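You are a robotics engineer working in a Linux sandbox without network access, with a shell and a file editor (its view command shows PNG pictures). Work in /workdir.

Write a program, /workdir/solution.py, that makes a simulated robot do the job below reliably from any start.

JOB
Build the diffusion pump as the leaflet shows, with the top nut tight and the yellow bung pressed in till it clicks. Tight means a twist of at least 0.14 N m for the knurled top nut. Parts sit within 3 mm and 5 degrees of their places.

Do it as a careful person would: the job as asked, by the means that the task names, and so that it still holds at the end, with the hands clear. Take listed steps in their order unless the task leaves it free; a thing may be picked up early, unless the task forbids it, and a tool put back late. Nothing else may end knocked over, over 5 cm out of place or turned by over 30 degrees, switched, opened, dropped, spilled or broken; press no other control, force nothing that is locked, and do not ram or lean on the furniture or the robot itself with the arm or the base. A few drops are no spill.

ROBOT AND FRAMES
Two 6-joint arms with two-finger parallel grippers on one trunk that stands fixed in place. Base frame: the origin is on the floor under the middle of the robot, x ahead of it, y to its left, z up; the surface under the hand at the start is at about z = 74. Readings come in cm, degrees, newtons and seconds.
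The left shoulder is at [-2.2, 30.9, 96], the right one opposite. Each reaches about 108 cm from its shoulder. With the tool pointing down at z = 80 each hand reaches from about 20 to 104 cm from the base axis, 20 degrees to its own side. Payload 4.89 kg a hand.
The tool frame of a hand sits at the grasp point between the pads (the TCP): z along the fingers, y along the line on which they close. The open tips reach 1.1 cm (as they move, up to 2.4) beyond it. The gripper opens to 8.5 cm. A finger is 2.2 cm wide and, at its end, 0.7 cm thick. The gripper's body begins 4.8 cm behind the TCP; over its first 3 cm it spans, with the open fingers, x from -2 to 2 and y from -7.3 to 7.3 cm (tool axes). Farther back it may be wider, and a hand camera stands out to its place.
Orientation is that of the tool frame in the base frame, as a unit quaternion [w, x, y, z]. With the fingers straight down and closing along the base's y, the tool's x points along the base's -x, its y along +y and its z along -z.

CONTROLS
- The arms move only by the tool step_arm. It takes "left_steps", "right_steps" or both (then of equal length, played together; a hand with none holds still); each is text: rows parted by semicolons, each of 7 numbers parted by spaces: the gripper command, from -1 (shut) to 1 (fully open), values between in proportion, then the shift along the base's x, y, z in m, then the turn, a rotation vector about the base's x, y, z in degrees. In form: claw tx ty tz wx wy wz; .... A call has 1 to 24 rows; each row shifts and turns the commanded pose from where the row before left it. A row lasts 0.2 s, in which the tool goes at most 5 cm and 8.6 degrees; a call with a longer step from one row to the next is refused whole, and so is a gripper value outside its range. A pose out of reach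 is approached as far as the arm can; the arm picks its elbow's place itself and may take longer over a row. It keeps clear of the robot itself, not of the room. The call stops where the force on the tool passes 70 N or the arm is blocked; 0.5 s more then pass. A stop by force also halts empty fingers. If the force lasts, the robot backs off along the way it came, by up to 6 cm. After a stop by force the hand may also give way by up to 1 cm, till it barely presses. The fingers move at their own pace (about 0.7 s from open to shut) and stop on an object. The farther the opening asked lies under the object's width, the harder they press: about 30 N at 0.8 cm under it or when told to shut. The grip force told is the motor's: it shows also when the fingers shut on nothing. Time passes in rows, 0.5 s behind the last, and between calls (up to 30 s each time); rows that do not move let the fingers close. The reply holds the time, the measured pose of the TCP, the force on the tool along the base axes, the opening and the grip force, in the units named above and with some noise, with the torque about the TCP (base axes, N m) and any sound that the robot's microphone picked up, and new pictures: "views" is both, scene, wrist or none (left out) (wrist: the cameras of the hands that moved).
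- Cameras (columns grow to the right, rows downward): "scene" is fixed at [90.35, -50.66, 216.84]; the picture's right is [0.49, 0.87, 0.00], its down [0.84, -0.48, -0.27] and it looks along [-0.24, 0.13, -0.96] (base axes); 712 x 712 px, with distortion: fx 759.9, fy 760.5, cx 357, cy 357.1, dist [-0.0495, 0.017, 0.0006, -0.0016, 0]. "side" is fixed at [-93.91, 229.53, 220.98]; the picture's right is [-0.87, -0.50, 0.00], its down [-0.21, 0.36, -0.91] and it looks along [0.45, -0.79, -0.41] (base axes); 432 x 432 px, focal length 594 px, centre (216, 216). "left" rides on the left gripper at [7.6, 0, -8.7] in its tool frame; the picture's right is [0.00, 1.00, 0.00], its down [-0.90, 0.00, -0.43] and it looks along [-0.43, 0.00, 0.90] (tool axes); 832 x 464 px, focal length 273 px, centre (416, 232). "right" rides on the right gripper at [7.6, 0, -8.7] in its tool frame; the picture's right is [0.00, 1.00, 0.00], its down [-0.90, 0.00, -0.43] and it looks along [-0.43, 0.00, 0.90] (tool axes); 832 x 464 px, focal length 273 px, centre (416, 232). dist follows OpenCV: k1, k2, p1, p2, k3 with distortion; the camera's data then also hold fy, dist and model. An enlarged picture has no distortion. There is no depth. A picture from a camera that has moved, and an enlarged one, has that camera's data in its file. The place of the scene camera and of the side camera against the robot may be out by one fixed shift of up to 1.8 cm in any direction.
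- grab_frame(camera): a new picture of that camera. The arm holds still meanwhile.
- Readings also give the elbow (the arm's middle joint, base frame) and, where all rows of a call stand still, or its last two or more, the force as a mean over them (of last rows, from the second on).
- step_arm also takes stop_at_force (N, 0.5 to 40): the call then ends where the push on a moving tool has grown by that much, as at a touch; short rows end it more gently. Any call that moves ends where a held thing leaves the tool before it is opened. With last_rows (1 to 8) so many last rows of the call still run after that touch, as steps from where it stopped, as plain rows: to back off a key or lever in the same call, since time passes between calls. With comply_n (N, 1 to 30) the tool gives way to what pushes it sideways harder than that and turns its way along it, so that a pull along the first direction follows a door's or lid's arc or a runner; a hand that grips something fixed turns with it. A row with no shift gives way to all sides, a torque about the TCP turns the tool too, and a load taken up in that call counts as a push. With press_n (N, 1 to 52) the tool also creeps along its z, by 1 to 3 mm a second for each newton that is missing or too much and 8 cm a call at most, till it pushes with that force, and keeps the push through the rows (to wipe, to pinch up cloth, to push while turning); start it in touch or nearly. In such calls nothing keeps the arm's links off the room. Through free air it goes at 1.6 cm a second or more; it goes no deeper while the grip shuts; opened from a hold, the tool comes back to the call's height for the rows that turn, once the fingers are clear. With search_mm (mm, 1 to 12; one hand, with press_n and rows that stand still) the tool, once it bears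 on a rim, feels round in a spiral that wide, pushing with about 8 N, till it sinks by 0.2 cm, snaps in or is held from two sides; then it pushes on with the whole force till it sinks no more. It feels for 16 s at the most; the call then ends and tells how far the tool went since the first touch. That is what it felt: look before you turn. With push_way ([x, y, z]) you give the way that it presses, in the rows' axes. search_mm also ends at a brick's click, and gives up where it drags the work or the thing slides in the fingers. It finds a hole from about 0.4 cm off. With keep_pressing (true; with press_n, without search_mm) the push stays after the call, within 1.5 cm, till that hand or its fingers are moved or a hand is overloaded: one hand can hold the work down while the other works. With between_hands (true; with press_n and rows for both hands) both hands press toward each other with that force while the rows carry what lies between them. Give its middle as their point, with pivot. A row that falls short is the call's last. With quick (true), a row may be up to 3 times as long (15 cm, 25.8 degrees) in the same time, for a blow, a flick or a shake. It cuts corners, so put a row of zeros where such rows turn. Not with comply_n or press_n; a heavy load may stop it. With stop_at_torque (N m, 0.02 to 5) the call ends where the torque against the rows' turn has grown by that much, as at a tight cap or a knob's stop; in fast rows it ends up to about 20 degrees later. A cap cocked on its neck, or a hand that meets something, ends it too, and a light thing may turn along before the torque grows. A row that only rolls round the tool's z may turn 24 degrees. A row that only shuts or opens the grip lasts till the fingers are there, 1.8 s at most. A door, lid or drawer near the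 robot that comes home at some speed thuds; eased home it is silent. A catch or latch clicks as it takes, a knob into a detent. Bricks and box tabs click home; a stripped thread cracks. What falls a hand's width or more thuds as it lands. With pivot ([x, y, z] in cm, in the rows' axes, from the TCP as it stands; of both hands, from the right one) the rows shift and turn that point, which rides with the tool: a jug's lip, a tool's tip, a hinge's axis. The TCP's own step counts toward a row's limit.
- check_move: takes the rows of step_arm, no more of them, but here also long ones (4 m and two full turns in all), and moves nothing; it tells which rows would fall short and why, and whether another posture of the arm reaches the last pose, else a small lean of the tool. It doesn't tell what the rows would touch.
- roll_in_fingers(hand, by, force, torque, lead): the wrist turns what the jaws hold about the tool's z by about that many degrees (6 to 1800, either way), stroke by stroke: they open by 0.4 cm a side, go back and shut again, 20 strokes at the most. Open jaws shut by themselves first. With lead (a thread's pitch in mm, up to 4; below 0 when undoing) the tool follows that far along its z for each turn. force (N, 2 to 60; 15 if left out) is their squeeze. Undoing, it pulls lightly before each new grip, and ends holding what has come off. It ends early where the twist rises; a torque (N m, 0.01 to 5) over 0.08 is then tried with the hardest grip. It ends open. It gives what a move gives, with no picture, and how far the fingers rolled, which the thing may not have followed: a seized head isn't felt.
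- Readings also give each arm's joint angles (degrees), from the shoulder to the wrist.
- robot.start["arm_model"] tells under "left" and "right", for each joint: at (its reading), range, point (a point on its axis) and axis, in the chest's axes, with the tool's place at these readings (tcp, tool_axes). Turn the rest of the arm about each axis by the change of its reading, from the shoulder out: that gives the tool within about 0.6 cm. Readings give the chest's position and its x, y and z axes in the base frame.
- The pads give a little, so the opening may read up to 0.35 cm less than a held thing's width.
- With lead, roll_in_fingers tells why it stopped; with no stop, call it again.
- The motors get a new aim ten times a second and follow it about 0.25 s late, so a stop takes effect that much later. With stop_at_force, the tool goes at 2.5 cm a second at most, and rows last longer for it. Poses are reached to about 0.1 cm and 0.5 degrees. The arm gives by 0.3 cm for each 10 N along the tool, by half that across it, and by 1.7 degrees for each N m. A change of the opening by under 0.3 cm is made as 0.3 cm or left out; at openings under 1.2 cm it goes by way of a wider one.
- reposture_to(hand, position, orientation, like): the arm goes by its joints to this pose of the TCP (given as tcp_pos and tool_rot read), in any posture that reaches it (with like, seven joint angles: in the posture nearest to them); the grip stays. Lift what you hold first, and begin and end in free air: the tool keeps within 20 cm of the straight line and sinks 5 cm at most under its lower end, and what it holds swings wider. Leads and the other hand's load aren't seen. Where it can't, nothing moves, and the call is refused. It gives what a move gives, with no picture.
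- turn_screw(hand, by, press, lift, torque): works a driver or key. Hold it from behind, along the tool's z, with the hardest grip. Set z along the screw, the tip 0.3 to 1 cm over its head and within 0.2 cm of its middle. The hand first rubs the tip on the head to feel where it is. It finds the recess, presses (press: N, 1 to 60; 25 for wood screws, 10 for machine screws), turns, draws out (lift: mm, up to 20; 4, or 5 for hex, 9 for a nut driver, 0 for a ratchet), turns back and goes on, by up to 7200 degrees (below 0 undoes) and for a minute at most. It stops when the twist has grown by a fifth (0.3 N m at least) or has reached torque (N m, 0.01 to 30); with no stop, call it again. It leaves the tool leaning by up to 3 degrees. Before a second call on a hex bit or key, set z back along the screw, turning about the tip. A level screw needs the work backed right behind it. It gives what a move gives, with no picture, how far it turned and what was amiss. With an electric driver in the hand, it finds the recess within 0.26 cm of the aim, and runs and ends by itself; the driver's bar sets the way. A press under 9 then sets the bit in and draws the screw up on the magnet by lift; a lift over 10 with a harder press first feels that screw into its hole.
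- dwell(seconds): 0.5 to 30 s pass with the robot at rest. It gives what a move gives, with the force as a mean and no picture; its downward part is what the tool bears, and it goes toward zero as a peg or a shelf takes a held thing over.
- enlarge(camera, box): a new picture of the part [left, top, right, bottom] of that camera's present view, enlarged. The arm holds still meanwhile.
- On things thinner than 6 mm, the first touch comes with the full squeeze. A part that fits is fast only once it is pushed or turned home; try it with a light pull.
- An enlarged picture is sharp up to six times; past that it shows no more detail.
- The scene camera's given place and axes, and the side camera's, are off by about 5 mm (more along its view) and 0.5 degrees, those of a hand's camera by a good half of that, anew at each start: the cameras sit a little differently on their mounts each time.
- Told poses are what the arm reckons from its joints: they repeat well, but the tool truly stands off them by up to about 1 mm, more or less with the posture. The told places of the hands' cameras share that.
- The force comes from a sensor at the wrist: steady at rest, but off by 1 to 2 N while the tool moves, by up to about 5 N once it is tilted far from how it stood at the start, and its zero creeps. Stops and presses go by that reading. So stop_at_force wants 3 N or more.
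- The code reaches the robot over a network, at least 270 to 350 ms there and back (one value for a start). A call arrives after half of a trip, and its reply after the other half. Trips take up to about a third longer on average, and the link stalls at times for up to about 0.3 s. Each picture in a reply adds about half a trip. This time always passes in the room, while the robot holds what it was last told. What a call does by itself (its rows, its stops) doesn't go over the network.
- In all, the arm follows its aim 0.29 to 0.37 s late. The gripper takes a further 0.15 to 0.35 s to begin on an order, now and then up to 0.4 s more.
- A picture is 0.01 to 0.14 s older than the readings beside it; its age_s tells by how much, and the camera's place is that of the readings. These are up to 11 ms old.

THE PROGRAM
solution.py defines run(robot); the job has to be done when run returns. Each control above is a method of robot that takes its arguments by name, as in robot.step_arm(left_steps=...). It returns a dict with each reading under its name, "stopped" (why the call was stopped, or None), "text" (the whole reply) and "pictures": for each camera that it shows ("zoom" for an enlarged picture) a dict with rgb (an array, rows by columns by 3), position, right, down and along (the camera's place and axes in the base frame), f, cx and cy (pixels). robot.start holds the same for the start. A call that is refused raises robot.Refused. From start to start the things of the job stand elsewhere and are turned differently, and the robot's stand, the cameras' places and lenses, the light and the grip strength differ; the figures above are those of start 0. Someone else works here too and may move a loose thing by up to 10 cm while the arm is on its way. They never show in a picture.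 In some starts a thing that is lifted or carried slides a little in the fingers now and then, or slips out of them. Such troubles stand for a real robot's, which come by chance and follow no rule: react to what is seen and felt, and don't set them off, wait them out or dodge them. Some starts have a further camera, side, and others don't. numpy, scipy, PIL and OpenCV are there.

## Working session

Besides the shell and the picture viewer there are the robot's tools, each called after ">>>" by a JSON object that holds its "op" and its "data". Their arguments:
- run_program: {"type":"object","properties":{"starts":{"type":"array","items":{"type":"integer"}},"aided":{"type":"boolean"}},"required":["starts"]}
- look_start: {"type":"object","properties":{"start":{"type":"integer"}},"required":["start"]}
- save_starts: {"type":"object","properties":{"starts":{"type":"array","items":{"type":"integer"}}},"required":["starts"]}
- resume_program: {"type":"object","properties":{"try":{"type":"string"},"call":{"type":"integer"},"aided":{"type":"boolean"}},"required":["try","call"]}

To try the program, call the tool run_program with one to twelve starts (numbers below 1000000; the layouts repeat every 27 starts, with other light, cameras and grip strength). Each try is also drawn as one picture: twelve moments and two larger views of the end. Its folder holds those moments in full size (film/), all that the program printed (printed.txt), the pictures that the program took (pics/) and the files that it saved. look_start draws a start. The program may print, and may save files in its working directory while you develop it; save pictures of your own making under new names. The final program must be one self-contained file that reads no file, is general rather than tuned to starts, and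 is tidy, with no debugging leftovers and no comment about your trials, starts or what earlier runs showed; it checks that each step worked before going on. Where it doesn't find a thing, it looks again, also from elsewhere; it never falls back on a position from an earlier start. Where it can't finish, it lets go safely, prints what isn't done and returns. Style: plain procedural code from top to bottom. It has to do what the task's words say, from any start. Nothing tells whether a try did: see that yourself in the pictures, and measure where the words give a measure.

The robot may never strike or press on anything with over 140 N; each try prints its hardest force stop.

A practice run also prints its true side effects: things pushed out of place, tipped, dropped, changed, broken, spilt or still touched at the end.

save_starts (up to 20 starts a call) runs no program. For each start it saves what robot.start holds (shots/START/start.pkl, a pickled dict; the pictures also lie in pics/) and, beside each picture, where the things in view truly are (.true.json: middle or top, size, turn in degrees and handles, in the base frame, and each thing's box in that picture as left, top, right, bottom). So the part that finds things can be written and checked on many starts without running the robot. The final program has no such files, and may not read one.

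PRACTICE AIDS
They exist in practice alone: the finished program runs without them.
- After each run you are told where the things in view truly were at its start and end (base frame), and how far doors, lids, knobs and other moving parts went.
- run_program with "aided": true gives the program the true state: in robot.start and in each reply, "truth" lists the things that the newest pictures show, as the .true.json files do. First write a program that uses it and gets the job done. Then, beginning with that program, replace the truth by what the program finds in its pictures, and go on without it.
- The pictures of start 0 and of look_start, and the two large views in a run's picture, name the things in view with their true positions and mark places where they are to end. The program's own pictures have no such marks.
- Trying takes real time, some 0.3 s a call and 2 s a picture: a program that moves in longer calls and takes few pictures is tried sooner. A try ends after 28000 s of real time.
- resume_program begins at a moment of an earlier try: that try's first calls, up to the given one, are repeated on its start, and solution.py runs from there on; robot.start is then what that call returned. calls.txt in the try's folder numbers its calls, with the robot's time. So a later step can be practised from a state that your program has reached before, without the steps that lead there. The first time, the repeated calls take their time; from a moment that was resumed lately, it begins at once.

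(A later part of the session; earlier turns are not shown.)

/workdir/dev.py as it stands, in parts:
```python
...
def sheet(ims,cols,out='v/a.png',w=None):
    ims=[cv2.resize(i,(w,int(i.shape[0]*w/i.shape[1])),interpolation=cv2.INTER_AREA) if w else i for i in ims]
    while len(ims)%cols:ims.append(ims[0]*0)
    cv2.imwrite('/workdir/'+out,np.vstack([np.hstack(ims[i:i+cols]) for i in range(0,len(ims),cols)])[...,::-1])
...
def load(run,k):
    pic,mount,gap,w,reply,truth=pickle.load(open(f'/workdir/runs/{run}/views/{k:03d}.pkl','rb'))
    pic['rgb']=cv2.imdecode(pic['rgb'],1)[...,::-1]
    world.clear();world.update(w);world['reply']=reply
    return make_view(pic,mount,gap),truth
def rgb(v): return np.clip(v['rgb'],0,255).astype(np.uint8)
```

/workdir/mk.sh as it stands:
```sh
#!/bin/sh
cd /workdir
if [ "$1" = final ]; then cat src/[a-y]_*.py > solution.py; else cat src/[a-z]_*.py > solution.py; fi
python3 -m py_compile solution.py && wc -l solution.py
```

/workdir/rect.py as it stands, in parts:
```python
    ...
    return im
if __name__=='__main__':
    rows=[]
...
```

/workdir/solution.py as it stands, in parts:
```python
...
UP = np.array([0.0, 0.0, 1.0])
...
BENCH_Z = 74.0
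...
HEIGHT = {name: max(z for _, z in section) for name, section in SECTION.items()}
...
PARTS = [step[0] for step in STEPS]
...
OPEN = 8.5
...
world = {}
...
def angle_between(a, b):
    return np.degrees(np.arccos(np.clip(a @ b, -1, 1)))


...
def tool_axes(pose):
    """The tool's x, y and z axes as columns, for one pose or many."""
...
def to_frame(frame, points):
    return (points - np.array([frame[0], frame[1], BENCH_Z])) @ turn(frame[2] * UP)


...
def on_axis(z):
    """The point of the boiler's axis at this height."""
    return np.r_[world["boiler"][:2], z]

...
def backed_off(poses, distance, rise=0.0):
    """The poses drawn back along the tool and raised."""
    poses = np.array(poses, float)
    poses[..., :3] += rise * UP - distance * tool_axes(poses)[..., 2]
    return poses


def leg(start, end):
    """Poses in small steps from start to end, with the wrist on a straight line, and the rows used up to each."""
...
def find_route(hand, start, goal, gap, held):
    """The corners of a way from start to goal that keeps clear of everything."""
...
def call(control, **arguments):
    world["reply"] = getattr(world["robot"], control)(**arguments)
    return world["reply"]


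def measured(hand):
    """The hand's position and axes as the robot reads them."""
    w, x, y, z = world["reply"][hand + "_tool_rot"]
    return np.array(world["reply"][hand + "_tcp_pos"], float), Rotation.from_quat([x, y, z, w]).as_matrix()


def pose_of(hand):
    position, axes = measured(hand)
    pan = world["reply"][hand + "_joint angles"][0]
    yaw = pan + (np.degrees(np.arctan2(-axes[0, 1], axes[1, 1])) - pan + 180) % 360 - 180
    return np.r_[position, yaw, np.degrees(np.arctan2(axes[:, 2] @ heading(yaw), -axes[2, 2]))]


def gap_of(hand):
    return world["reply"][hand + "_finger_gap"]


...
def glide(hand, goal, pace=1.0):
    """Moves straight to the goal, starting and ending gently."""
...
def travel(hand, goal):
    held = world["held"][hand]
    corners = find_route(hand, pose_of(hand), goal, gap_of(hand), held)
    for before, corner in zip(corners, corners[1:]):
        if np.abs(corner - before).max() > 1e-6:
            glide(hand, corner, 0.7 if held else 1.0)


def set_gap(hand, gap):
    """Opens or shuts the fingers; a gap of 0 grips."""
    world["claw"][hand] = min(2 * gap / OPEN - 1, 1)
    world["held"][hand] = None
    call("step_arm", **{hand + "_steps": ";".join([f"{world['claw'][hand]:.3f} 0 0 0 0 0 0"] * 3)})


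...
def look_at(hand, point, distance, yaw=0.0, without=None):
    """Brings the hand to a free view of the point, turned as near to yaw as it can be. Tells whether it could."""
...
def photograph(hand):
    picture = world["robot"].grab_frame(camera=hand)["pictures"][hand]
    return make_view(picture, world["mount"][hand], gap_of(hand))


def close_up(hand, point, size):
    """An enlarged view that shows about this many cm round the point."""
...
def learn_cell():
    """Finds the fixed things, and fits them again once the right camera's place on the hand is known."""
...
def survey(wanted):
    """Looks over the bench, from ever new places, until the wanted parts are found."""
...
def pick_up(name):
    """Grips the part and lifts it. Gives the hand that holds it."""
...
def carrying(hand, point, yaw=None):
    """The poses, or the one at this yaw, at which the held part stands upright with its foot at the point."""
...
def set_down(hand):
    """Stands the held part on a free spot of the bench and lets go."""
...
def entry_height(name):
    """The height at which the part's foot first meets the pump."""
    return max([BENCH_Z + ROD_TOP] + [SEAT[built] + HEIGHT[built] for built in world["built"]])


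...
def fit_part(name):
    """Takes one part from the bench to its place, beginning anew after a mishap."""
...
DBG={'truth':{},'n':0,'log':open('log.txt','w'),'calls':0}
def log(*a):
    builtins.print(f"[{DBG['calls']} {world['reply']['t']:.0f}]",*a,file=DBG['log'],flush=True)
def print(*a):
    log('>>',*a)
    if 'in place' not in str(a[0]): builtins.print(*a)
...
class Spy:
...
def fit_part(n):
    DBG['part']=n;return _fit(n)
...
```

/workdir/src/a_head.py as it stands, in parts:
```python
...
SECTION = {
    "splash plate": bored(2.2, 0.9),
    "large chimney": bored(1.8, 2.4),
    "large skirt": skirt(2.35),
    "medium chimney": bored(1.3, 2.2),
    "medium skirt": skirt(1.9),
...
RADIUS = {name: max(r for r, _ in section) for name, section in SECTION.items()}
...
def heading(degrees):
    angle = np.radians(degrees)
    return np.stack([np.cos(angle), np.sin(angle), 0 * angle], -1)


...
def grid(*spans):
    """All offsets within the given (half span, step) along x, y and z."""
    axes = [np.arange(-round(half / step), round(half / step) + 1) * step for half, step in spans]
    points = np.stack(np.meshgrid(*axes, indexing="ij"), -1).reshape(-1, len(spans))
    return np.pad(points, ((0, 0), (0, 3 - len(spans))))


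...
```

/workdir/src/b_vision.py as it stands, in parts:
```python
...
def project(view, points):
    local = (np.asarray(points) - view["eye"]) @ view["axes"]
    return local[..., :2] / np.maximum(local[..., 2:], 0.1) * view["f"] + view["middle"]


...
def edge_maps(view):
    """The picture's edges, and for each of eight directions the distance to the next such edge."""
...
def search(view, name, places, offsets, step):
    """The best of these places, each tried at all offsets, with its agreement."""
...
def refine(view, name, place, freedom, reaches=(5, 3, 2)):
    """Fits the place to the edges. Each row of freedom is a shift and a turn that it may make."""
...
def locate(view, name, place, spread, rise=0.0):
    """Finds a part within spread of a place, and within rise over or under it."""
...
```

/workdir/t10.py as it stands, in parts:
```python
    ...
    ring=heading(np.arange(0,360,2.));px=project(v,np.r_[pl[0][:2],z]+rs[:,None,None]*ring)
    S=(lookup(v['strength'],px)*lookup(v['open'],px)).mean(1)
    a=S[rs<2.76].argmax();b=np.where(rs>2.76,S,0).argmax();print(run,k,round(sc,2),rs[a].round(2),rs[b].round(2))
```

View /workdir/v/a.png

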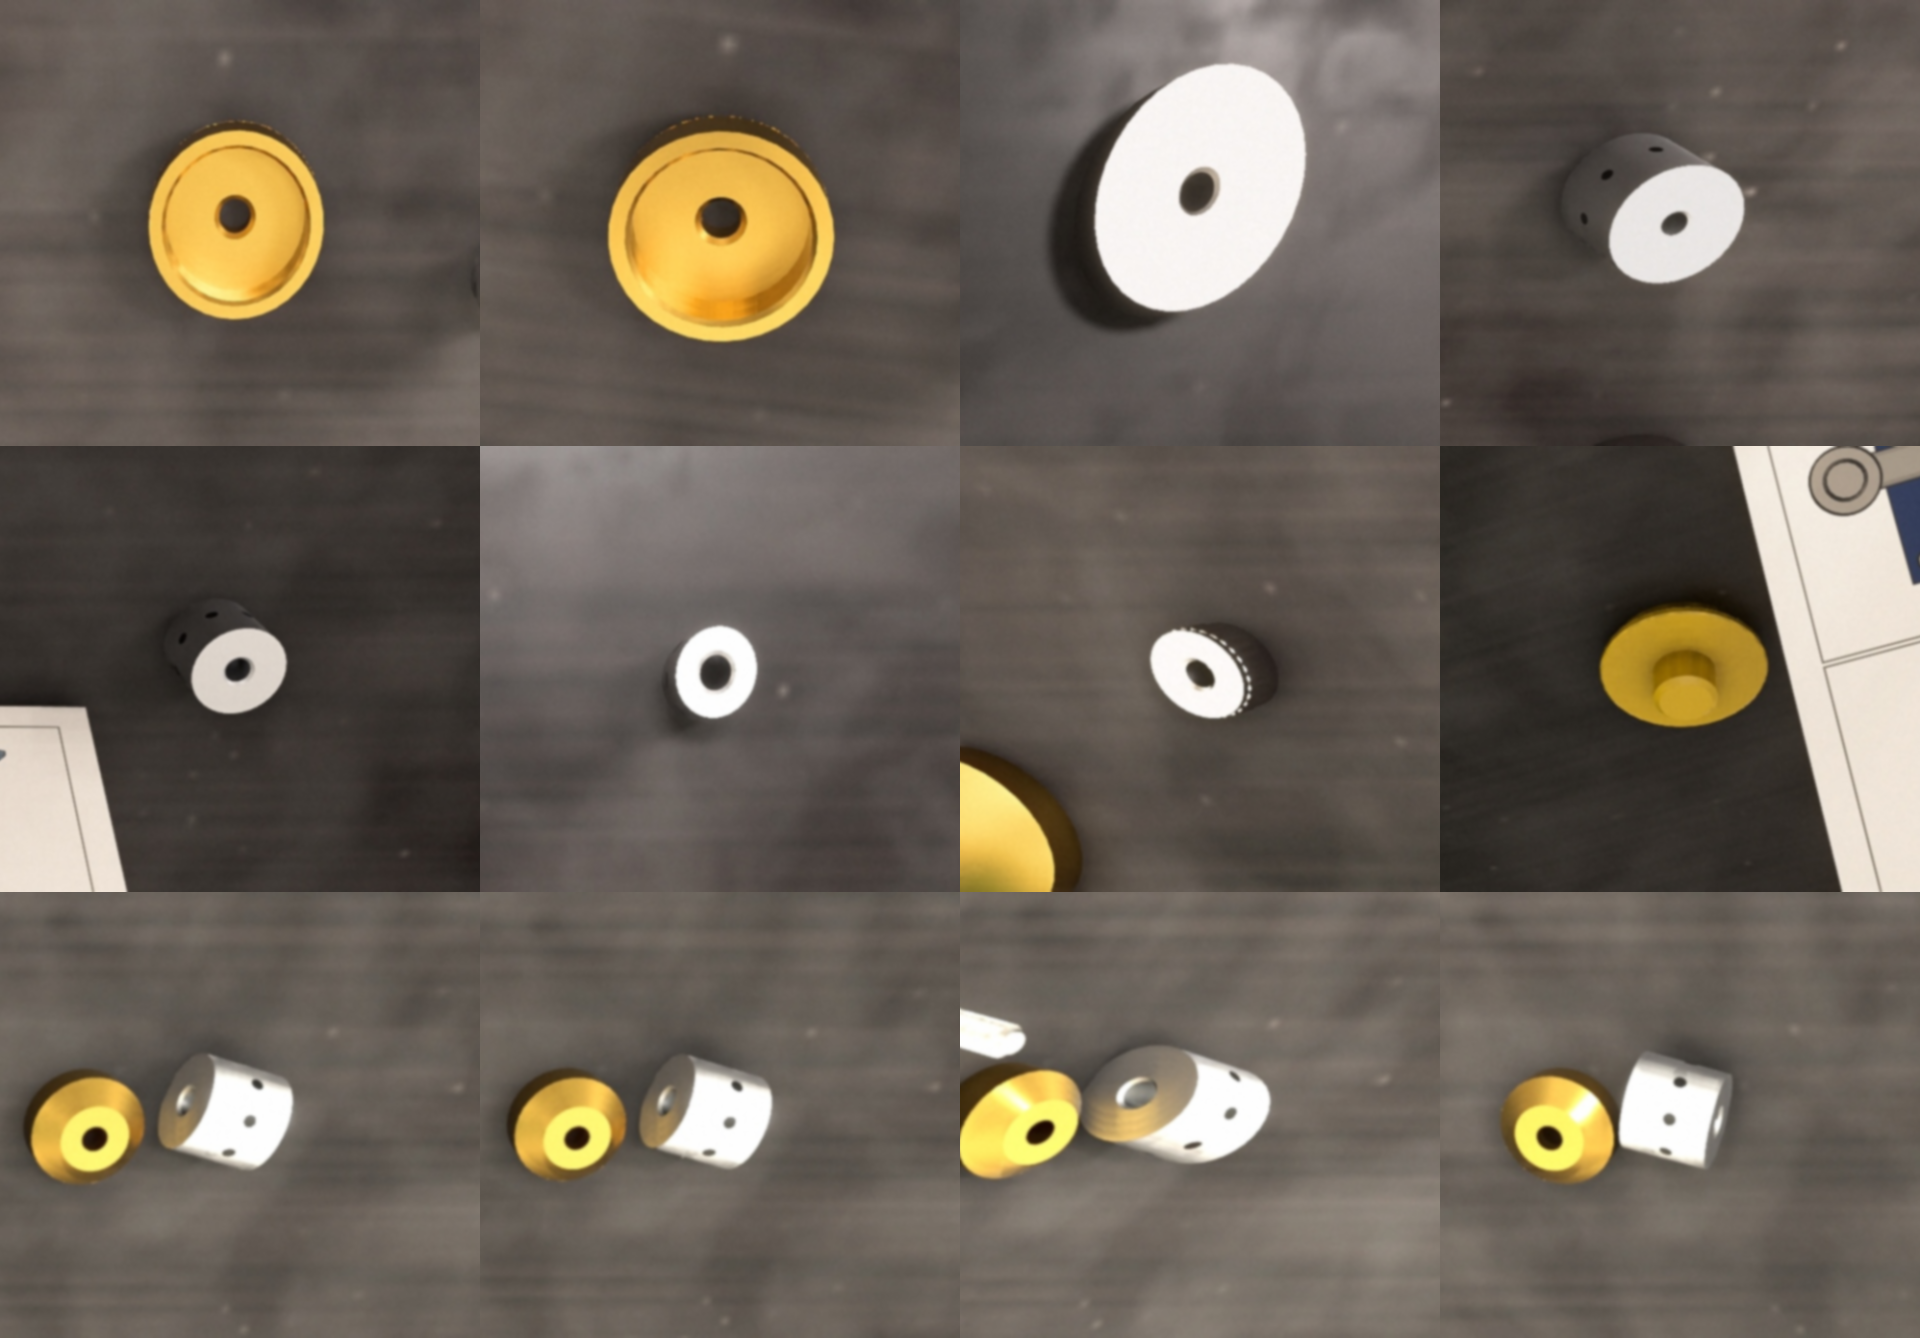

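```bash
cd /workdir && mkdir -p harness && cat > harness/drop.py <<'E'


# ---- harness: drop parts and photograph them
def run(robot):
    spy=Spy(robot)
    hands = ("left", "right")
    world.update({"robot": spy, "reply": robot.start, "built": [], "loose": {}, "last seen": {},
                  "held": dict.fromkeys(hands), "claw": dict.fromkeys(hands, 1.0), "mount": dict.fromkeys(hands, np.zeros(6))})
    learn_cell(); survey(PARTS)
    rng=np.random.default_rng(int(abs(world['boiler'][0])*1000)%9973)
    k=int(rng.integers(0,4))
    try:
        for name in PARTS[:k]: fit_part(name)
    except Trouble as t: print(t)
    rest=PARTS[k:]
    for name in rest:
        try:
            DBG['part']=name
            hand=pick_up(name)
            start=pose_of(hand); goal=carrying(hand,on_axis(entry_height(name)+3),0) if angle_between(world["held"][hand][2], -UP) < 2 else start
            corners=find_route(hand,start,goal,gap_of(hand),world['held'][hand])
            P=np.concatenate([leg(a,b)[0] for a,b in zip(corners,corners[1:])])
            d=np.linalg.norm(P[:,:2]-goal[:2],axis=1)
            want=rng.uniform(0,9) if rng.random()<.5 else rng.uniform(9,max(10,d[0]))
            i=int(np.argmax(d<=want)); i0=max(i-5,0)
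            travel(hand,P[i0])
            position,axes=measured(hand);rows=[]
            for n,pose in enumerate(P[i0+2:i0+9:2]):
                spin = Rotation.from_matrix(tool_axes(pose) @ axes.T).as_rotvec(degrees=True)
                rows.append(" ".join(f"{v:.6f}" for v in (1, *(pose[:3]-position)/100, *np.clip(spin,-4,4))));position,axes=pose[:3],tool_axes(pose)
            call('step_arm',**{hand+'_steps':';'.join(rows+['1 0 0 0 0 0 0']*8)});world['claw'][hand]=1;world['held'][hand]=None
            spy.dwell(seconds=2)
            glide(hand,backed_off(pose_of(hand),0,6))
            DBG['truth'].pop(name,None);spy.grab_frame(camera='scene');spy.grab_frame(camera=hand)
            t=DBG['truth'].get(name)
            log('DROP',name,round(want,1),t and (t['centre'],t['tilt'],t['yaw'],t['foot_top_z'],to_frame(world['boiler'],np.array(t['centre']))),'built',len(world['built']))
            if t and t['centre'][2]>70:
                c=np.array(t['centre'],float)
                if t['tilt']<3 and abs(t['foot_top_z'][0]-74)<.1:
                    world['loose'][name]=(np.r_[c[:2],BENCH_Z],UP); continue
                world['loose'][name]=(c-UP*HEIGHT[name]/2,UP)
                for yaw,dist in((0,32),(60,14),(-60,14),(0,9)):
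                    if look_at('right',c,dist,yaw,name):
                        if dist==32: log('  wide',photograph('right')['id'])
                        log('  SHOT',name,close_up('right',c,17 if name=='barrel' else 9)['id'])
        except (Trouble,robot.Refused) as t:
            log('trouble',name,t)
            if world['held']['right']:
                try: set_down('right')
                except Trouble: set_gap('right',OPEN)
E
./mk.sh && cat harness/drop.py >> solution.py
```

```text
1317 solution.py
```

>>> {"op": "run_program", "data": {"starts": [0,1,2,3,4,6,7,8], "aided": true}}

```text
start 0: the program ran to its end; ended at 493 s after 248 calls; force stops 0; side effects: dp barrel was dropped, not set down; dp medium skirt was dropped, not set down; dp cold cap was dropped, not set down; picture: runs/012_start0/film.png
truly, at the start (base frame, cm): splash plate middle [41.5, -14.3, 74.4], turned -28.0 degrees; large chimney middle [53.2, -31.1, 75.2], turned -137.0 degrees; large jet skirt middle [84.9, -68.6, 74.7], turned -70.0 degrees; medium chimney middle [60.9, -17.4, 75.1], turned 132.0 degrees; medium jet skirt middle [77.8, -60.0, 74.7], turned -1.0 degrees; small chimney middle [51.7, -17.4, 75.0], turned 76.0 degrees; small jet skirt middle [70.5, -41.7, 74.7], turned -50.0 degrees; copper cold cap middle [76.6, -36.6, 74.8], turned -46.0 degrees; pump barrel middle [69.3, -3.8, 80.2], turned -135.0 degrees; knurled top nut middle [57.9, -38.4, 74.6], turned 116.0 degrees; inlet bung middle [60.0, -52.5, 75.2], turned -130.0 degrees; cap middle [6.7, -64.5, 92.7], turned -171.0 degrees; lab bottle middle [6.7, -64.5, 86.6], turned -171.0 degrees
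truly, at the end (base frame, cm): splash plate middle [66.6, -31.0, 77.8], turned -28.0 degrees; large chimney middle [66.6, -31.0, 79.5], turned -140.0 degrees; large jet skirt middle [66.6, -30.9, 80.5], turned -73.0 degrees; medium chimney middle [61.4, -18.7, 75.1], turned 143.0 degrees; medium jet skirt middle [71.5, -45.0, 74.7], turned -5.0 degrees; small chimney middle [62.7, -27.4, 75.6], turned 43.0 degrees; small jet skirt middle [70.4, -41.6, 74.7], turned -30.0 degrees; copper cold cap middle [77.3, -36.2, 74.8], turned -48.0 degrees; pump barrel middle [67.6, -22.0, 80.2], turned -135.0 degrees; knurled top nut middle [60.2, -35.1, 74.6], turned 88.0 degrees; inlet bung middle [61.4, -48.5, 75.2], turned -123.0 degrees; diffusion pump leaflet middle [90.9, -31.4, 87.3], turned -91.0 degrees
large skirt: caught 4.12 cm too high

start 1: the program ran to its end; ended at 547 s after 286 calls; force stops 0; side effects: dp large skirt was dropped, not set down; dp cold cap was dropped, not set down; dp medium skirt was dropped, not set down; dp barrel was dropped, not set down; picture: runs/012_start1/film.png
truly, at the start (base frame, cm): splash plate middle [77.9, -2.3, 74.4], turned 65.0 degrees; large chimney middle [50.8, -27.1, 75.2], turned 12.0 degrees; large jet skirt middle [63.7, -45.9, 74.7], turned -16.0 degrees; medium chimney middle [68.3, -6.7, 75.1], turned 163.0 degrees; medium jet skirt middle [79.7, -48.8, 74.7], turned -47.0 degrees; small chimney middle [62.6, -2.9, 75.0], turned 103.0 degrees; small jet skirt middle [65.5, -54.1, 74.7], turned -63.0 degrees; copper cold cap middle [81.2, -69.4, 74.8], turned -46.0 degrees; pump barrel middle [67.5, -17.6, 80.2], turned -167.0 degrees; knurled top nut middle [52.9, -45.1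, 74.6], turned 170.0 degrees; inlet bung middle [80.7, -37.6, 75.2], turned 142.0 degrees
truly, at the end (base frame, cm): splash plate middle [71.6, -31.0, 77.8], turned 68.0 degrees; large chimney middle [71.7, -31.0, 79.5], turned 8.0 degrees; large jet skirt middle [64.9, -44.0, 74.7], turned -7.0 degrees; medium chimney middle [60.3, -10.7, 75.2], turned 73.0 degrees; medium jet skirt middle [75.5, -39.8, 74.7], turned -32.0 degrees; small chimney middle [68.2, -20.8, 75.0], turned 157.0 degrees; small jet skirt middle [61.4, -37.7, 74.7], turned -31.0 degrees; copper cold cap middle [80.5, -65.8, 74.8], turned -49.0 degrees; pump barrel middle [60.5, -23.9, 77.3], turned 80.0 degrees; knurled top nut middle [63.5, -34.5, 74.6], turned -13.0 degrees; inlet bung middle [80.9, -37.6, 75.2], turned 154.0 degrees; diffusion pump leaflet middle [97.4, -27.8, 87.3], turned -89.0 degrees
splash plate: caught 3.76 cm too high

start 2: the program ran to its end; ended at 481 s after 256 calls; force stops 0; side effects: dp large chimney was dropped, not set down; dp cold cap was dropped, not set down; dp large skirt was dropped, not set down; picture: runs/012_start2/film.png
truly, at the start (base frame, cm): splash plate middle [73.4, -40.9, 74.4], turned -3.0 degrees; large chimney middle [57.1, -19.4, 75.2], turned -104.0 degrees; large jet skirt middle [64.1, -47.2, 74.7], turned -164.0 degrees; medium chimney middle [55.5, -27.7, 75.1], turned 99.0 degrees; medium jet skirt middle [63.6, -73.2, 74.7], turned -107.0 degrees; small chimney middle [67.2, 5.1, 75.0], turned 85.0 degrees; small jet skirt middle [76.6, -28.3, 74.7], turned 68.0 degrees; copper cold cap middle [87.4, -57.6, 74.8], turned 152.0 degrees; pump barrel middle [50.5, -1.2, 80.2], turned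 35.0 degrees; knurled top nut middle [49.8, -30.3, 74.6], turned -130.0 degrees; inlet bung middle [57.3, -57.3, 75.2], turned -20.0 degrees
truly, at the end (base frame, cm): splash plate middle [66.6, -31.0, 77.8], turned 19.0 degrees; large chimney middle [58.7, -21.1, 75.2], turned -125.0 degrees; large jet skirt middle [42.7, -39.5, 74.7], turned -91.0 degrees; medium chimney middle [56.1, -27.7, 75.1], turned 119.0 degrees; medium jet skirt middle [63.8, -69.9, 74.7], turned -95.0 degrees; small chimney middle [65.3, -4.1, 74.9], turned 107.0 degrees; small jet skirt middle [76.5, -28.3, 74.7], turned 61.0 degrees; copper cold cap middle [71.6, -39.3, 74.8], turned -163.0 degrees; pump barrel middle [51.1, 11.8, 77.3], turned -2.0 degrees; knurled top nut middle [54.9, -30.3, 74.6], turned -138.0 degrees; inlet bung middle [58.2, -33.5, 75.2], turned -33.0 degrees; diffusion pump leaflet middle [92.6, -30.2, 87.3], turned -91.0 degrees

start 3: the program ran to its end; ended at 413 s after 213 calls; force stops 0; side effects: none; picture: runs/012_start3/film.png
truly, at the start (base frame, cm): splash plate middle [76.6, 8.9, 74.4], turned -168.0 degrees; large chimney middle [80.1, -13.9, 75.2], turned -26.0 degrees; large jet skirt middle [85.2, -35.9, 74.7], turned 144.0 degrees; medium chimney middle [66.9, -19.5, 75.1], turned -105.0 degrees; medium jet skirt middle [72.6, -59.0, 74.7], turned -168.0 degrees; small chimney middle [69.4, -7.2, 75.0], turned 28.0 degrees; small jet skirt middle [71.6, -66.5, 74.7], turned 177.0 degrees; copper cold cap middle [86.8, -69.8, 74.8], turned -90.0 degrees; pump barrel middle [65.2, -39.9, 80.2], turned 121.0 degrees; knurled top nut middle [86.4, -43.3, 74.6], turned -19.0 degrees; inlet bung middle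 [63.3, -55.5, 75.2], turned -96.0 degrees; cap middle [16.7, -64.5, 92.7], turned -171.0 degrees; lab bottle middle [16.7, -64.5, 86.6], turned -171.0 degrees
truly, at the end (base frame, cm): splash plate middle [76.6, -30.9, 77.8], turned -164.0 degrees; large chimney middle [76.6, -31.0, 79.5], turned -30.0 degrees; large jet skirt middle [76.6, -30.9, 80.5], turned 147.0 degrees; medium chimney middle [69.2, -21.4, 75.1], turned -127.0 degrees; medium jet skirt middle [74.7, -58.9, 74.7], turned -171.0 degrees; small chimney middle [72.7, -16.8, 75.0], turned 56.0 degrees; small jet skirt middle [81.3, -66.7, 74.7], turned 174.0 degrees; copper cold cap middle [88.2, -35.5, 74.8], turned 123.0 degrees; pump barrel middle [67.2, -38.4, 80.2], turned 125.0 degrees; knurled top nut middle [86.5, -43.3, 74.6], turned -51.0 degrees; inlet bung middle [65.6, -55.1, 75.2], turned -106.0 degrees; diffusion pump leaflet middle [101.4, -35.3, 87.3], turned -90.0 degrees

start 4: the program ran to its end; ended at 473 s after 255 calls; force stops 0; side effects: dp barrel was dropped, not set down; dp medium skirt was dropped, not set down; dp large skirt was dropped, not set down; dp large chimney was dropped, not set down; picture: runs/012_start4/film.png
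truly, at the start (base frame, cm): splash plate middle [73.9, -11.5, 74.4], turned 129.0 degrees; large chimney middle [80.3, 0.6, 75.2], turned 160.0 degrees; large jet skirt middle [76.3, -59.5, 74.7], turned -142.0 degrees; medium chimney middle [57.7, -37.4, 75.1], turned -93.0 degrees; medium jet skirt middle [79.0, -72.2, 74.7], turned 109.0 degrees; small chimney middle [64.8, -17.2, 75.0], turned 13.0 degrees; small jet skirt middle [66.9, -47.6, 74.7], turned 91.0 degrees; copper cold cap middle [78.6, -44.7, 74.8], turned -114.0 degrees; pump barrel middle [56.6, -5.2, 80.2], turned 107.0 degrees; knurled top nut middle [60.2, -57.0, 74.6], turned -7.0 degrees; inlet bung middle [64.6, -39.2, 75.2], turned 108.0 degrees; cap middle [11.7, -64.5, 92.7], turned -171.0 degrees
truly, at the end (base frame, cm): splash plate middle [71.6, -31.0, 77.8], turned 133.0 degrees; large chimney middle [72.1, -28.9, 79.5], turned 161.0 degrees; large jet skirt middle [79.9, -40.8, 74.7], turned 161.0 degrees; medium chimney middle [60.7, -35.6, 75.1], turned -99.0 degrees; medium jet skirt middle [74.3, -44.5, 74.7], turned 95.0 degrees; small chimney middle [68.7, -26.6, 75.5], turned -80.0 degrees; small jet skirt middle [68.2, -47.8, 74.7], turned 92.0 degrees; copper cold cap middle [78.5, -45.0, 74.8], turned -115.0 degrees; pump barrel middle [60.7, -12.0, 80.2], turned 104.0 degrees; knurled top nut middle [61.4, -54.2, 74.6], turned 24.0 degrees; inlet bung middle [69.5, -42.6, 75.5], turned -36.0 degrees; diffusion pump leaflet middle [97.3, -31.2, 87.3], turned -92.0 degrees
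splash plate: caught 5.07 cm too high
splash plate: caught 1.98 cm too high
splash plate: caught 6.68 cm too high

start 6: the program ran to its end; ended at 465 s after 249 calls; force stops 0; side effects: dp large chimney was dropped, not set down; dp barrel was dropped, not set down; dp medium skirt was dropped, not set down; dp cold cap was dropped, not set down; picture: runs/012_start6/film.png
truly, at the start (base frame, cm): splash plate middle [48.2, -15.7, 74.4], turned 131.0 degrees; large chimney middle [61.3, 5.4, 75.2], turned -90.0 degrees; large jet skirt middle [46.0, -54.2, 74.7], turned -143.0 degrees; medium chimney middle [73.3, -42.1, 75.1], turned 99.0 degrees; medium jet skirt middle [76.0, -53.1, 74.7], turned -34.0 degrees; small chimney middle [56.8, -43.2, 75.0], turned 24.0 degrees; small jet skirt middle [92.4, -54.8, 74.7], turned 83.0 degrees; copper cold cap middle [68.3, -42.9, 74.8], turned -2.0 degrees; pump barrel middle [55.0, -24.6, 80.2], turned -8.0 degrees; knurled top nut middle [80.8, -58.9, 74.6], turned 1.0 degrees; inlet bung middle [63.8, -54.0, 75.2], turned -8.0 degrees
truly, at the end (base frame, cm): splash plate middle [66.6, -31.0, 77.8], turned 140.0 degrees; large chimney middle [64.7, -16.9, 75.2], turned -89.0 degrees; large jet skirt middle [46.3, -54.0, 74.7], turned -135.0 degrees; medium chimney middle [78.4, -46.4, 75.2], turned -149.0 degrees; medium jet skirt middle [75.9, -53.2, 74.7], turned -41.0 degrees; small chimney middle [51.0, -43.7, 75.0], turned 32.0 degrees; copper cold cap middle [77.4, -42.3, 74.8], turned 159.0 degrees; pump barrel middle [55.1, -24.6, 80.2], turned -15.0 degrees; knurled top nut middle [70.7, -40.2, 74.6], turned -13.0 degrees; inlet bung middle [64.7, -47.8, 75.2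], turned -17.0 degrees; diffusion pump leaflet middle [92.0, -29.6, 87.3], turned -89.0 degrees

start 7: the program ran to its end; ended at 537 s after 271 calls; force stops 0; side effects: none; picture: runs/012_start7/film.png
truly, at the start (base frame, cm): splash plate middle [63.3, -13.5, 74.4], turned 99.0 degrees; large chimney middle [87.2, -31.3, 75.2], turned 74.0 degrees; large jet skirt middle [100.3, -62.7, 74.7], turned -104.0 degrees; medium chimney middle [79.8, -17.5, 75.1], turned -80.0 degrees; medium jet skirt middle [59.8, -60.1, 74.7], turned -76.0 degrees; small chimney middle [75.3, 0.2, 75.0], turned 5.0 degrees; small jet skirt middle [84.8, -51.7, 74.7], turned 48.0 degrees; copper cold cap middle [73.1, -48.8, 74.8], turned 132.0 degrees; pump barrel middle [63.1, 5.0, 80.2], turned -105.0 degrees; knurled top nut middle [78.8, -54.2, 74.6], turned 53.0 degrees; inlet bung middle [71.4, -18.7, 75.2], turned -151.0 degrees; cap middle [16.7, -64.5, 92.7], turned -171.0 degrees; lab bottle middle [16.7, -64.5, 86.6], turned -171.0 degrees
truly, at the end (base frame, cm): splash plate middle [76.6, -30.9, 77.8], turned 71.0 degrees; large chimney middle [76.6, -31.0, 79.5], turned 99.0 degrees; large jet skirt middle [96.8, -65.7, 74.7], turned -110.0 degrees; medium chimney middle [79.1, -19.9, 75.1], turned -60.0 degrees; medium jet skirt middle [65.3, -57.6, 74.7], turned -85.0 degrees; small chimney middle [76.5, -23.5, 74.9], turned 23.0 degrees; small jet skirt middle [98.6, -58.0, 74.7], turned 151.0 degrees; copper cold cap middle [64.6, -40.9, 74.8], turned 93.0 degrees; pump barrel middle [68.9, -2.3, 77.3], turned -172.0 degrees; knurled top nut middle [78.7, -51.4, 74.6], turned 80.0 degrees; inlet bung middle [71.3, -19.8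, 75.2], turned -147.0 degrees; diffusion pump leaflet middle [102.0, -34.4, 87.3], turned -90.0 degrees
splash plate: it slipped out of the fingers

start 8: the program ran to its end; ended at 478 s after 245 calls; force stops 0; side effects: dp large skirt was dropped, not set down; dp large chimney was dropped, not set down; dp cold cap was dropped, not set down; dp barrel was dropped, not set down; picture: runs/012_start8/film.png
truly, at the start (base frame, cm): splash plate middle [89.0, 6.2, 74.4], turned -78.0 degrees; large chimney middle [67.1, 1.1, 75.2], turned -54.0 degrees; large jet skirt middle [75.5, -42.9, 74.7], turned -13.0 degrees; medium chimney middle [80.5, -5.2, 75.1], turned -98.0 degrees; medium jet skirt middle [74.9, -70.8, 74.7], turned -25.0 degrees; small chimney middle [93.7, -19.0, 75.0], turned 47.0 degrees; small jet skirt middle [75.5, -17.9, 74.7], turned 111.0 degrees; copper cold cap middle [89.3, -52.0, 74.8], turned 77.0 degrees; pump barrel middle [82.8, -16.8, 80.2], turned -179.0 degrees; knurled top nut middle [104.2, -56.4, 74.6], turned 32.0 degrees; inlet bung middle [93.9, -69.2, 75.2], turned -81.0 degrees; cap middle [26.7, -64.5, 92.7], turned -171.0 degrees; lab bottle middle [26.7, -64.5, 86.6], turned -171.0 degrees
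truly, at the end (base frame, cm): splash plate middle [86.6, 6.2, 74.4], turned -65.0 degrees; large chimney middle [81.9, -23.1, 75.2], turned -58.0 degrees; large jet skirt middle [79.4, -39.2, 74.7], turned -5.0 degrees; medium chimney middle [86.8, -18.4, 75.2], turned 139.0 degrees; medium jet skirt middle [78.0, -61.1, 74.7], turned -36.0 degrees; small chimney middle [93.3, -21.3, 75.0], turned 46.0 degrees; small jet skirt middle [68.5, -17.7, 74.7], turned -140.0 degrees; copper cold cap middle [87.6, -50.9, 74.8], turned 79.0 degrees; pump barrel middle [73.1, 10.0, 77.3], turned -94.0 degrees; knurled top nut middle [99.7, -56.3, 74.6], turned 44.0 degrees; inlet bung middle [93.0, -67.0, 75.2], turned -79.0 degrees; box file middle [110.6, -86.0, 92.0], turned -90.0 degrees
```

```bash
cd /workdir && grep -h "DROP\|trouble" runs/012_*/log.txt | sed 's/array//' | awk '{ $1="";$2=""; print }' | python3 -c "
import sys,re
n=0;up=0
for l in sys.stdin:
    m=re.search(r'\], (\d+), -?[\d.]+, \[([\d.]+)',l)
    if m and int(m.group(1))<3 and abs(float(m.group(2))-74)<.1: up+=1
    else: print(l.strip()[:170])
print('upright',up)
"; grep -c SHOT runs/012_*/log.txt
```

```text
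DROP small chimney 1.5 ([62.7, -27.4, 75.6], 0, 43.0, [74.6, 76.6], ([-3.66, -3.76, 1.6 ])) built 3
DROP medium chimney 0.3 ([62.1, -19.0, 75.2], 90, 121.0, [73.6, 76.9], ([-11.95, -9.49, 1.2 ])) built 2
DROP small chimney 7.9 ([67.4, -16.3, 74.9], 90, 178.0, [73.7, 76.0], ([-14.65, -4.19, 0.9 ])) built 2
DROP top nut 5.5 ([63.3, -34.5, 74.6], 180, -15.0, [74.0, 75.2], ([ 3.55, -8.29, 0.6 ])) built 2
DROP barrel 11.0 ([60.5, -23.9, 77.3], 90, 80.0, [73.3, 81.4], ([ -7.05, -11.09, 3.3 ])) built 2
DROP large skirt 5.0 ([42.7, -39.5, 74.7], 180, -91.0, [74.0, 75.5], ([ 8.56, -23.94, 0.7 ])) built 1
DROP small chimney 25.7 ([65.3, -4.1, 74.9], 90, 107.0, [73.6, 76.1], ([-26.84, -1.34, 0.9 ])) built 1
DROP barrel 30.6 ([51.1, 11.8, 77.3], 90, -2.0, [72.7, 81.9], ([-42.74, -15.54, 3.3 ])) built 1
DROP bung 1.0 ([58.2, -33.5, 75.2], 180, -33.0, [74.0, 76.4], ([ 2.56, -8.44, 1.2 ])) built 1
trouble small skirt the fingers shut to 0.0 cm, which is not its width
trouble top nut it slipped out of the fingers
DROP large chimney 1.1 ([72.1, -28.9, 79.5], 0, 161.0, [78.3, 80.7], ([-1.94, 0.53, 5.5 ])) built 1
DROP large skirt 2.0 ([79.9, -40.8, 74.7], 180, 161.0, [74.0, 75.5], ([9.96, 8.33, 0.7 ])) built 1
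DROP small chimney 0.7 ([68.7, -26.6, 75.5], 90, -80.0, [74.3, 76.6], ([-4.24, -2.87, 1.5 ])) built 1
trouble cold cap no hand can get at it
DROP bung 10.4 ([69.5, -42.6, 75.5], 144, -36.0, [72.7, 78.3], ([11.76, -2.07, 1.5 ])) built 1
DROP medium chimney 0.3 ([78.4, -46.4, 75.2], 90, -149.0, [73.5, 77.0], ([15.73, 11.39, 1.2 ])) built 1
trouble small chimney the fingers shut to 0.0 cm, which is not its width
DROP top nut 3.7 ([70.7, -40.2, 74.6], 180, -13.0, [74.0, 75.2], ([9.33, 3.86, 0.6 ])) built 1
DROP cold cap 5.9 ([77.4, -42.3, 74.8], 180, 159.0, [74.0, 75.6], ([11.6, 10.5, 0.8])) built 1
DROP small chimney 8.3 ([76.5, -23.5, 74.9], 90, 23.0, [74.0, 75.7], ([-7.52, -0.08, 0.9 ])) built 2
DROP small skirt 1.8 ([98.6, -58.0, 74.7], 180, 151.0, [74.0, 75.5], ([26.98, 22.02, 0.7 ])) built 2
DROP cold cap 3.6 ([64.6, -40.9, 74.8], 180, 93.0, [74.0, 75.6], ([ 9.88, -11.98, 0.8 ])) built 2
DROP barrel 14.4 ([68.9, -2.3, 77.3], 90, -172.0, [73.0, 81.6], ([-28.72, -7.68, 3.3 ])) built 2
DROP medium chimney 4.4 ([86.8, -18.4, 75.2], 90, 139.0, [73.5, 77.0], ([-12.56, 0.56, 1.2 ])) built 0
DROP small skirt 9.4 ([73.2, -17.1, 74.7], 180, -131.0, [74.0, 75.5], ([-14.22, -13.01, 0.7 ])) built 0
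DROP barrel 8.6 ([73.1, 10.0, 77.3], 90, -94.0, [72.7, 82.0], ([-41.31, -12.4 , 3.3 ])) built 0
upright 48
runs/012_start0/log.txt:4
runs/012_start1/log.txt:16
runs/012_start2/log.txt:16
runs/012_start3/log.txt:0
runs/012_start4/log.txt:16
runs/012_start6/log.txt:12
runs/012_start7/log.txt:16
runs/012_start8/log.txt:12
```

```bash
cd /workdir && cat > shots.py <<'E'
from dev import *
import re
def all_shots(pat='012_*'):
    out=[]
    for f in sorted(glob.glob(f'runs/{pat}/log.txt')):
        run=f.split('/')[1];cur=None
        for l in open(f):
            if 'DROP' in l: cur=dict(run=run,ids=[],line=l);out.append(cur)
            if 'wide' in l: cur['wide']=int(l.split()[-1])
            m=re.search(r'SHOT (.*) (\d+)',l)
            if m: cur['name']=m.group(1);cur['ids'].append(int(m.group(2)))
    return [o for o in out if o['ids']]
if __name__=='__main__':
    S=all_shots();ims=[]
    for i,s in enumerate(S):
        for k in s['ids'][1:3]:
            v,t=load(s['run'],k);im=np.ascontiguousarray(rgb(v)[:,184:-184]);cv2.putText(im,f"{i} {s['name']} {t[s['name']]['tilt']}",(5,30),0,1,(0,255,0),2);ims.append(im)
    sheet(ims,8,w=250)
E
python3 shots.py
```

```text
(no output)
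```

View /workdir/v/a.png

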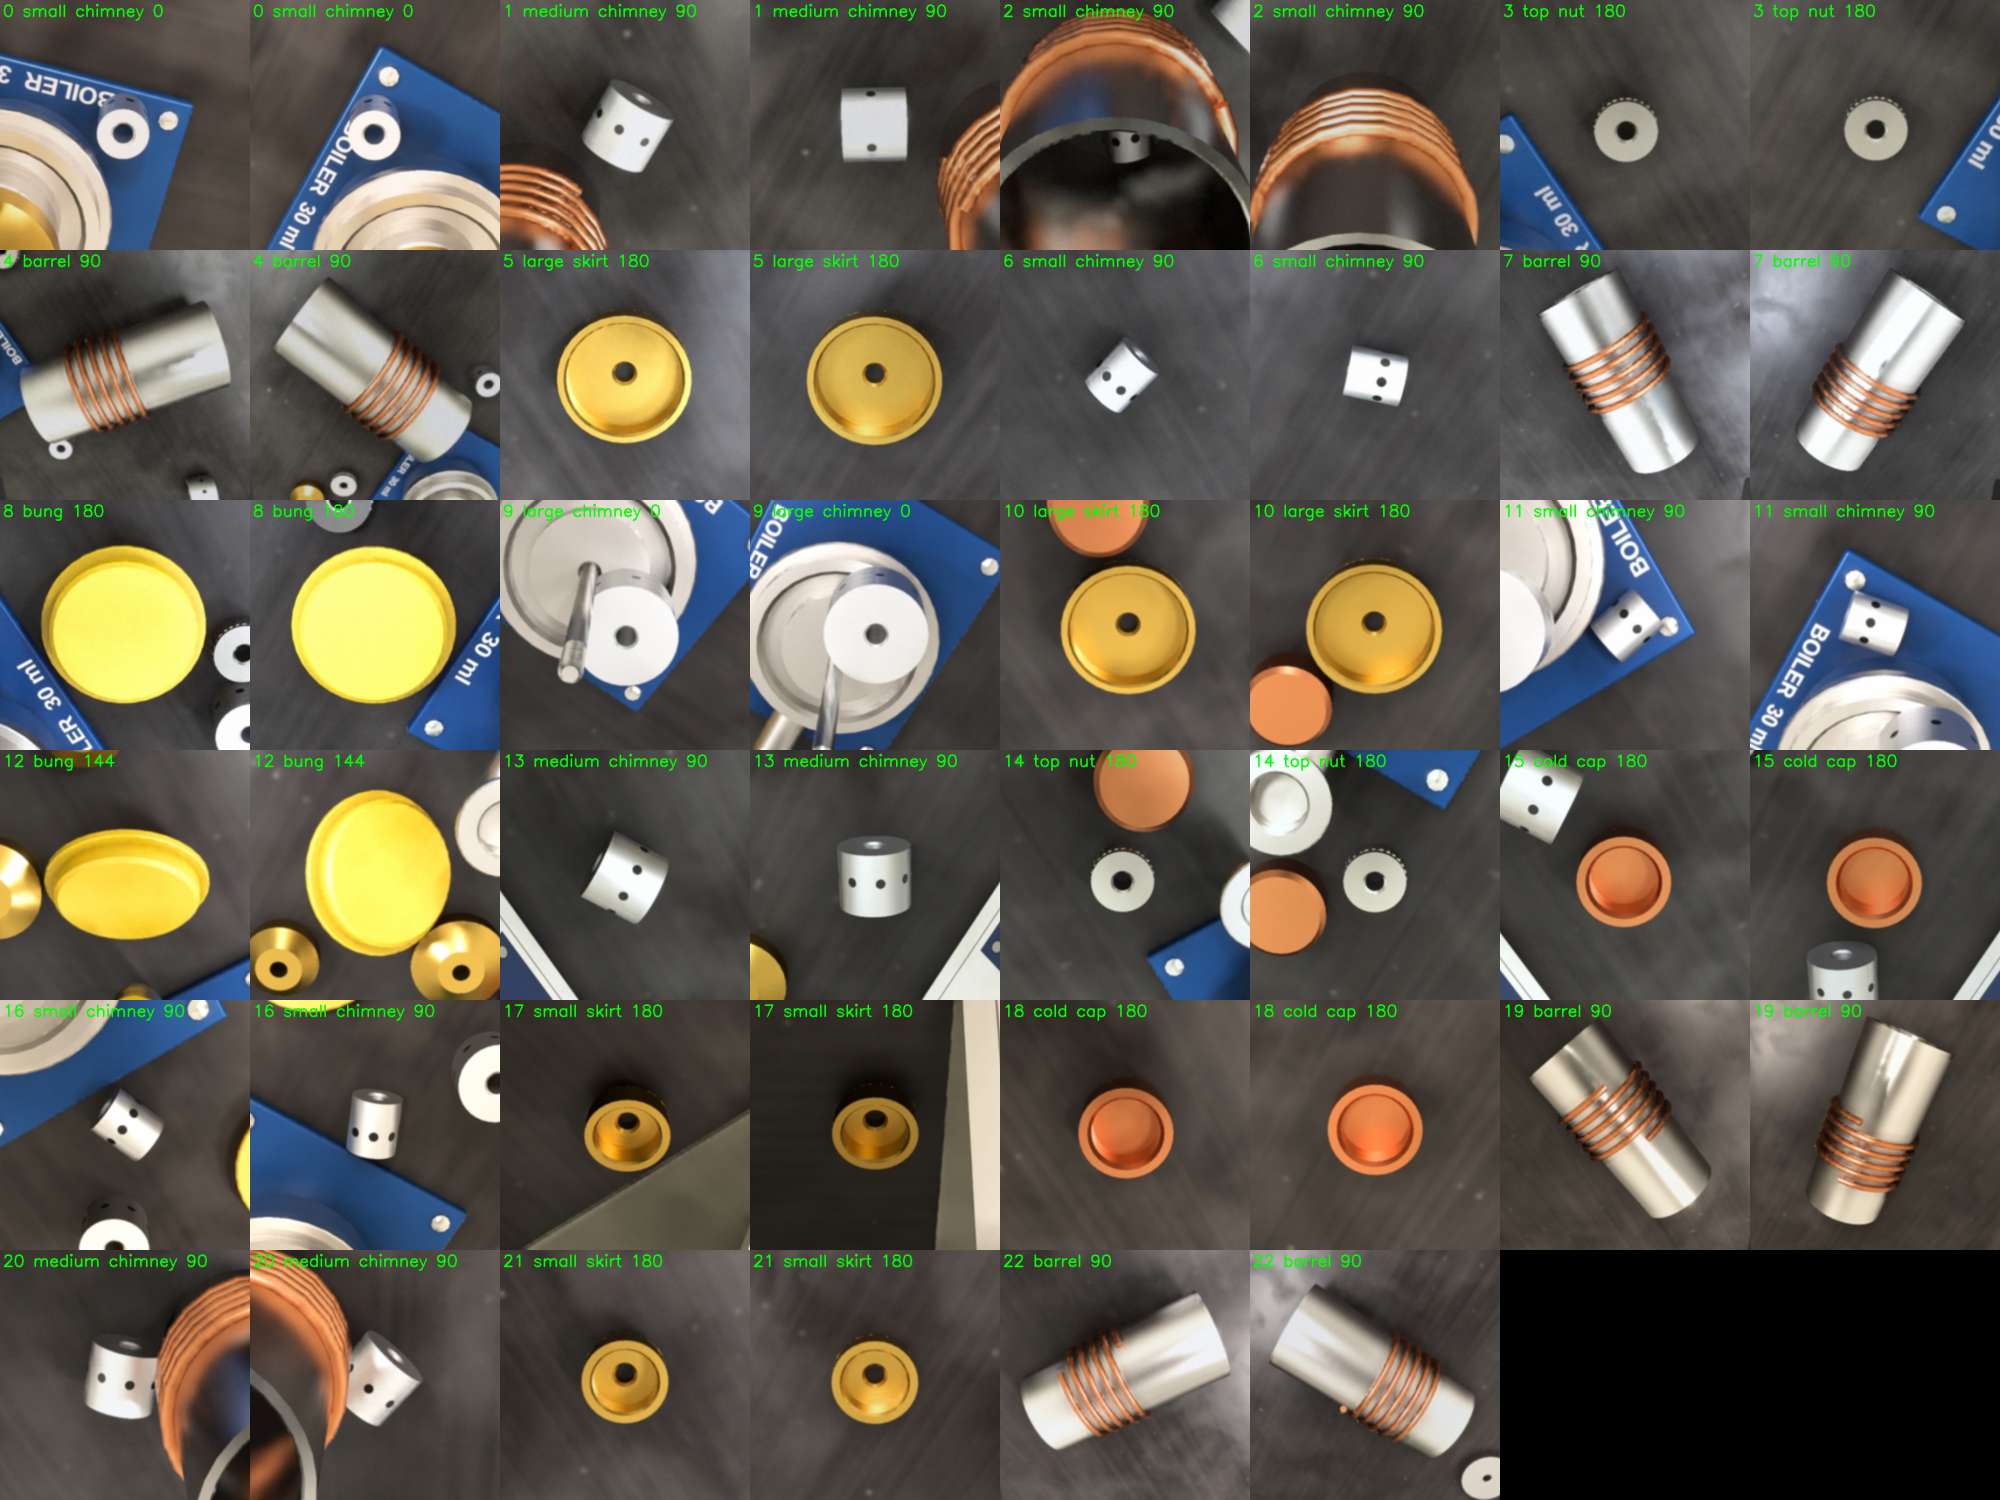

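```bash
cd /workdir && cat > t13.py <<'E'
from shots import *
S=all_shots()
def rings(name,idx,rim):
    rs=np.arange(0.2,3.1,0.02);zs=np.arange(-0.2,1.7,0.04);acc=np.zeros((len(zs),len(rs)));n=0
    for i in idx:
        for k in S[i]['ids'][1:]:
            v,t=load(S[i]['run'],k);c=np.array(t[name]['centre']);keep=SECTION[name]
            SECTION[name]=rim;world.pop('solids',None)
            sc,pl=locate(v,name,(np.r_[c[:2],74+HEIGHT[name]],-UP),0.4);SECTION[name]=keep
            edge_maps(v);ring=heading(np.arange(0,360,3.))
            P=pl[0]+rs[None,:,None,None]*ring-zs[:,None,None,None]*UP
            px=project(v,P).astype(np.float32).reshape(len(zs),-1,2)
            s=cv2.remap(np.sqrt(v['strength']),px[...,0],px[...,1],1).reshape(len(zs),len(rs),-1)
            acc+=s.mean(2);n+=1
    a=acc/n;mx=cv2.dilate(a,np.ones((7,7)));pk=sorted([(round(a[i,j],2),round(rs[j],2),round(zs[i],2)) for i,j in zip(*np.nonzero(a==mx))],reverse=True)[:7]
    print(name,[tuple(map(float,p)) for p in pk])
    im=cv2.resize(np.clip(a/a.max()*255,0,255).astype(np.uint8),(580,380),interpolation=cv2.INTER_NEAREST)[::-1];return np.dstack([im]*3)
def rim(r,h): return [(0,0),(r,0),(r,0.4),(r-.2,h),(0,h)]
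ims=[rings('large skirt',[5,10],rim(2.35,1.5)),rings('small skirt',[17,21],rim(1.5,1.5)),rings('cold cap',[15,18],rim(1.65,1.6)),rings('bung',[8],[(0,.7),(2.9,.7),(2.9,.95),(0,2.4)])]
# chimneys unwrapped
for i in (1,13,6,16):
    s=S[i];name=s['name'];row=[]
    for k in s['ids'][1:3]:
        v,t=load(s['run'],k);c=np.array(t[name]['centre']);c[2]=74+RADIUS[name];H=HEIGHT[name]
        sc,pl=search(v,name,[(c-heading(a)*H/2,heading(a)) for a in np.arange(0,180,6.)],grid((.8,.08),(.8,.08)),.08)
        sc,pl=refine(v,name,pl,np.eye(6)[[0,1,5]]*[1,1,1,1,1,5]);side=np.cross(UP,pl[1]);a=np.radians(np.linspace(-90,90,190))
        zz=np.linspace(-.3,H+.3,580);P=pl[0]+zz[None,:,None]*pl[1]+RADIUS[name]*(np.cos(a)[:,None,None]*UP+np.sin(a)[:,None,None]*side)
        px=project(v,P).astype(np.float32);u=cv2.remap(rgb(v),px[...,0],px[...,1],1);row.append(u)
        prof=u[40:150].mean((0,2));m=(zz>.3)&(zz<H-.3);print(name,round(sc,2),'hole at',zz[m][prof[m].argmin()].round(2),'of',H,t[name]['yaw'],np.degrees(np.arctan2(pl[1][1],pl[1][0])).round())
    ims.append(np.vstack(row))
sheet(ims,4,w=480)
E
python3 t13.py
```

```text
large skirt [(6.31, 2.36, -0.04), (5.32, 0.38, 1.08), (4.72, 0.46, 0.84), (4.1, 2.14, -0.04), (3.65, 2.04, 0.04), (3.44, 2.24, 0.48), (3.38, 2.28, 0.32)]
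small skirt [(5.68, 1.52, 0.0), (4.78, 0.38, 1.04), (3.61, 1.22, 0.0), (3.3, 1.14, 0.08), (2.42, 0.2, 0.24), (2.4, 1.1, 0.72), (2.32, 1.22, 1.04)]
cold cap [(6.05, 1.66, 0.0), (4.35, 1.34, 0.0), (3.65, 1.22, 0.16), (3.0, 1.54, 0.48), (2.85, 1.46, 0.8), (2.67, 1.3, 1.44), (2.42, 1.12, 0.88)]
bung [(6.42, 2.92, 0.76), (3.47, 2.58, 0.04), (3.07, 2.4, -0.04), (1.96, 2.9, -0.2), (0.79, 0.2, 0.04), (0.77, 0.34, 0.4), (0.76, 2.02, 0.2)]
medium chimney 0.73 hole at 1.02 of 2.2 121.0 31.0
medium chimney 0.83 hole at 1.0 of 2.2 121.0 31.0
medium chimney 0.79 hole at 1.21 of 2.2 -149.0 122.0
medium chimney 0.77 hole at 1.19 of 2.2 -149.0 121.0
small chimney 0.73 hole at 1.21 of 2.0 107.0 17.0
small chimney 0.86 hole at 1.2 of 2.0 107.0 18.0
small chimney 0.68 hole at 0.81 of 2.0 23.0 112.0
small chimney 0.73 hole at 0.79 of 2.0 23.0 113.0
```

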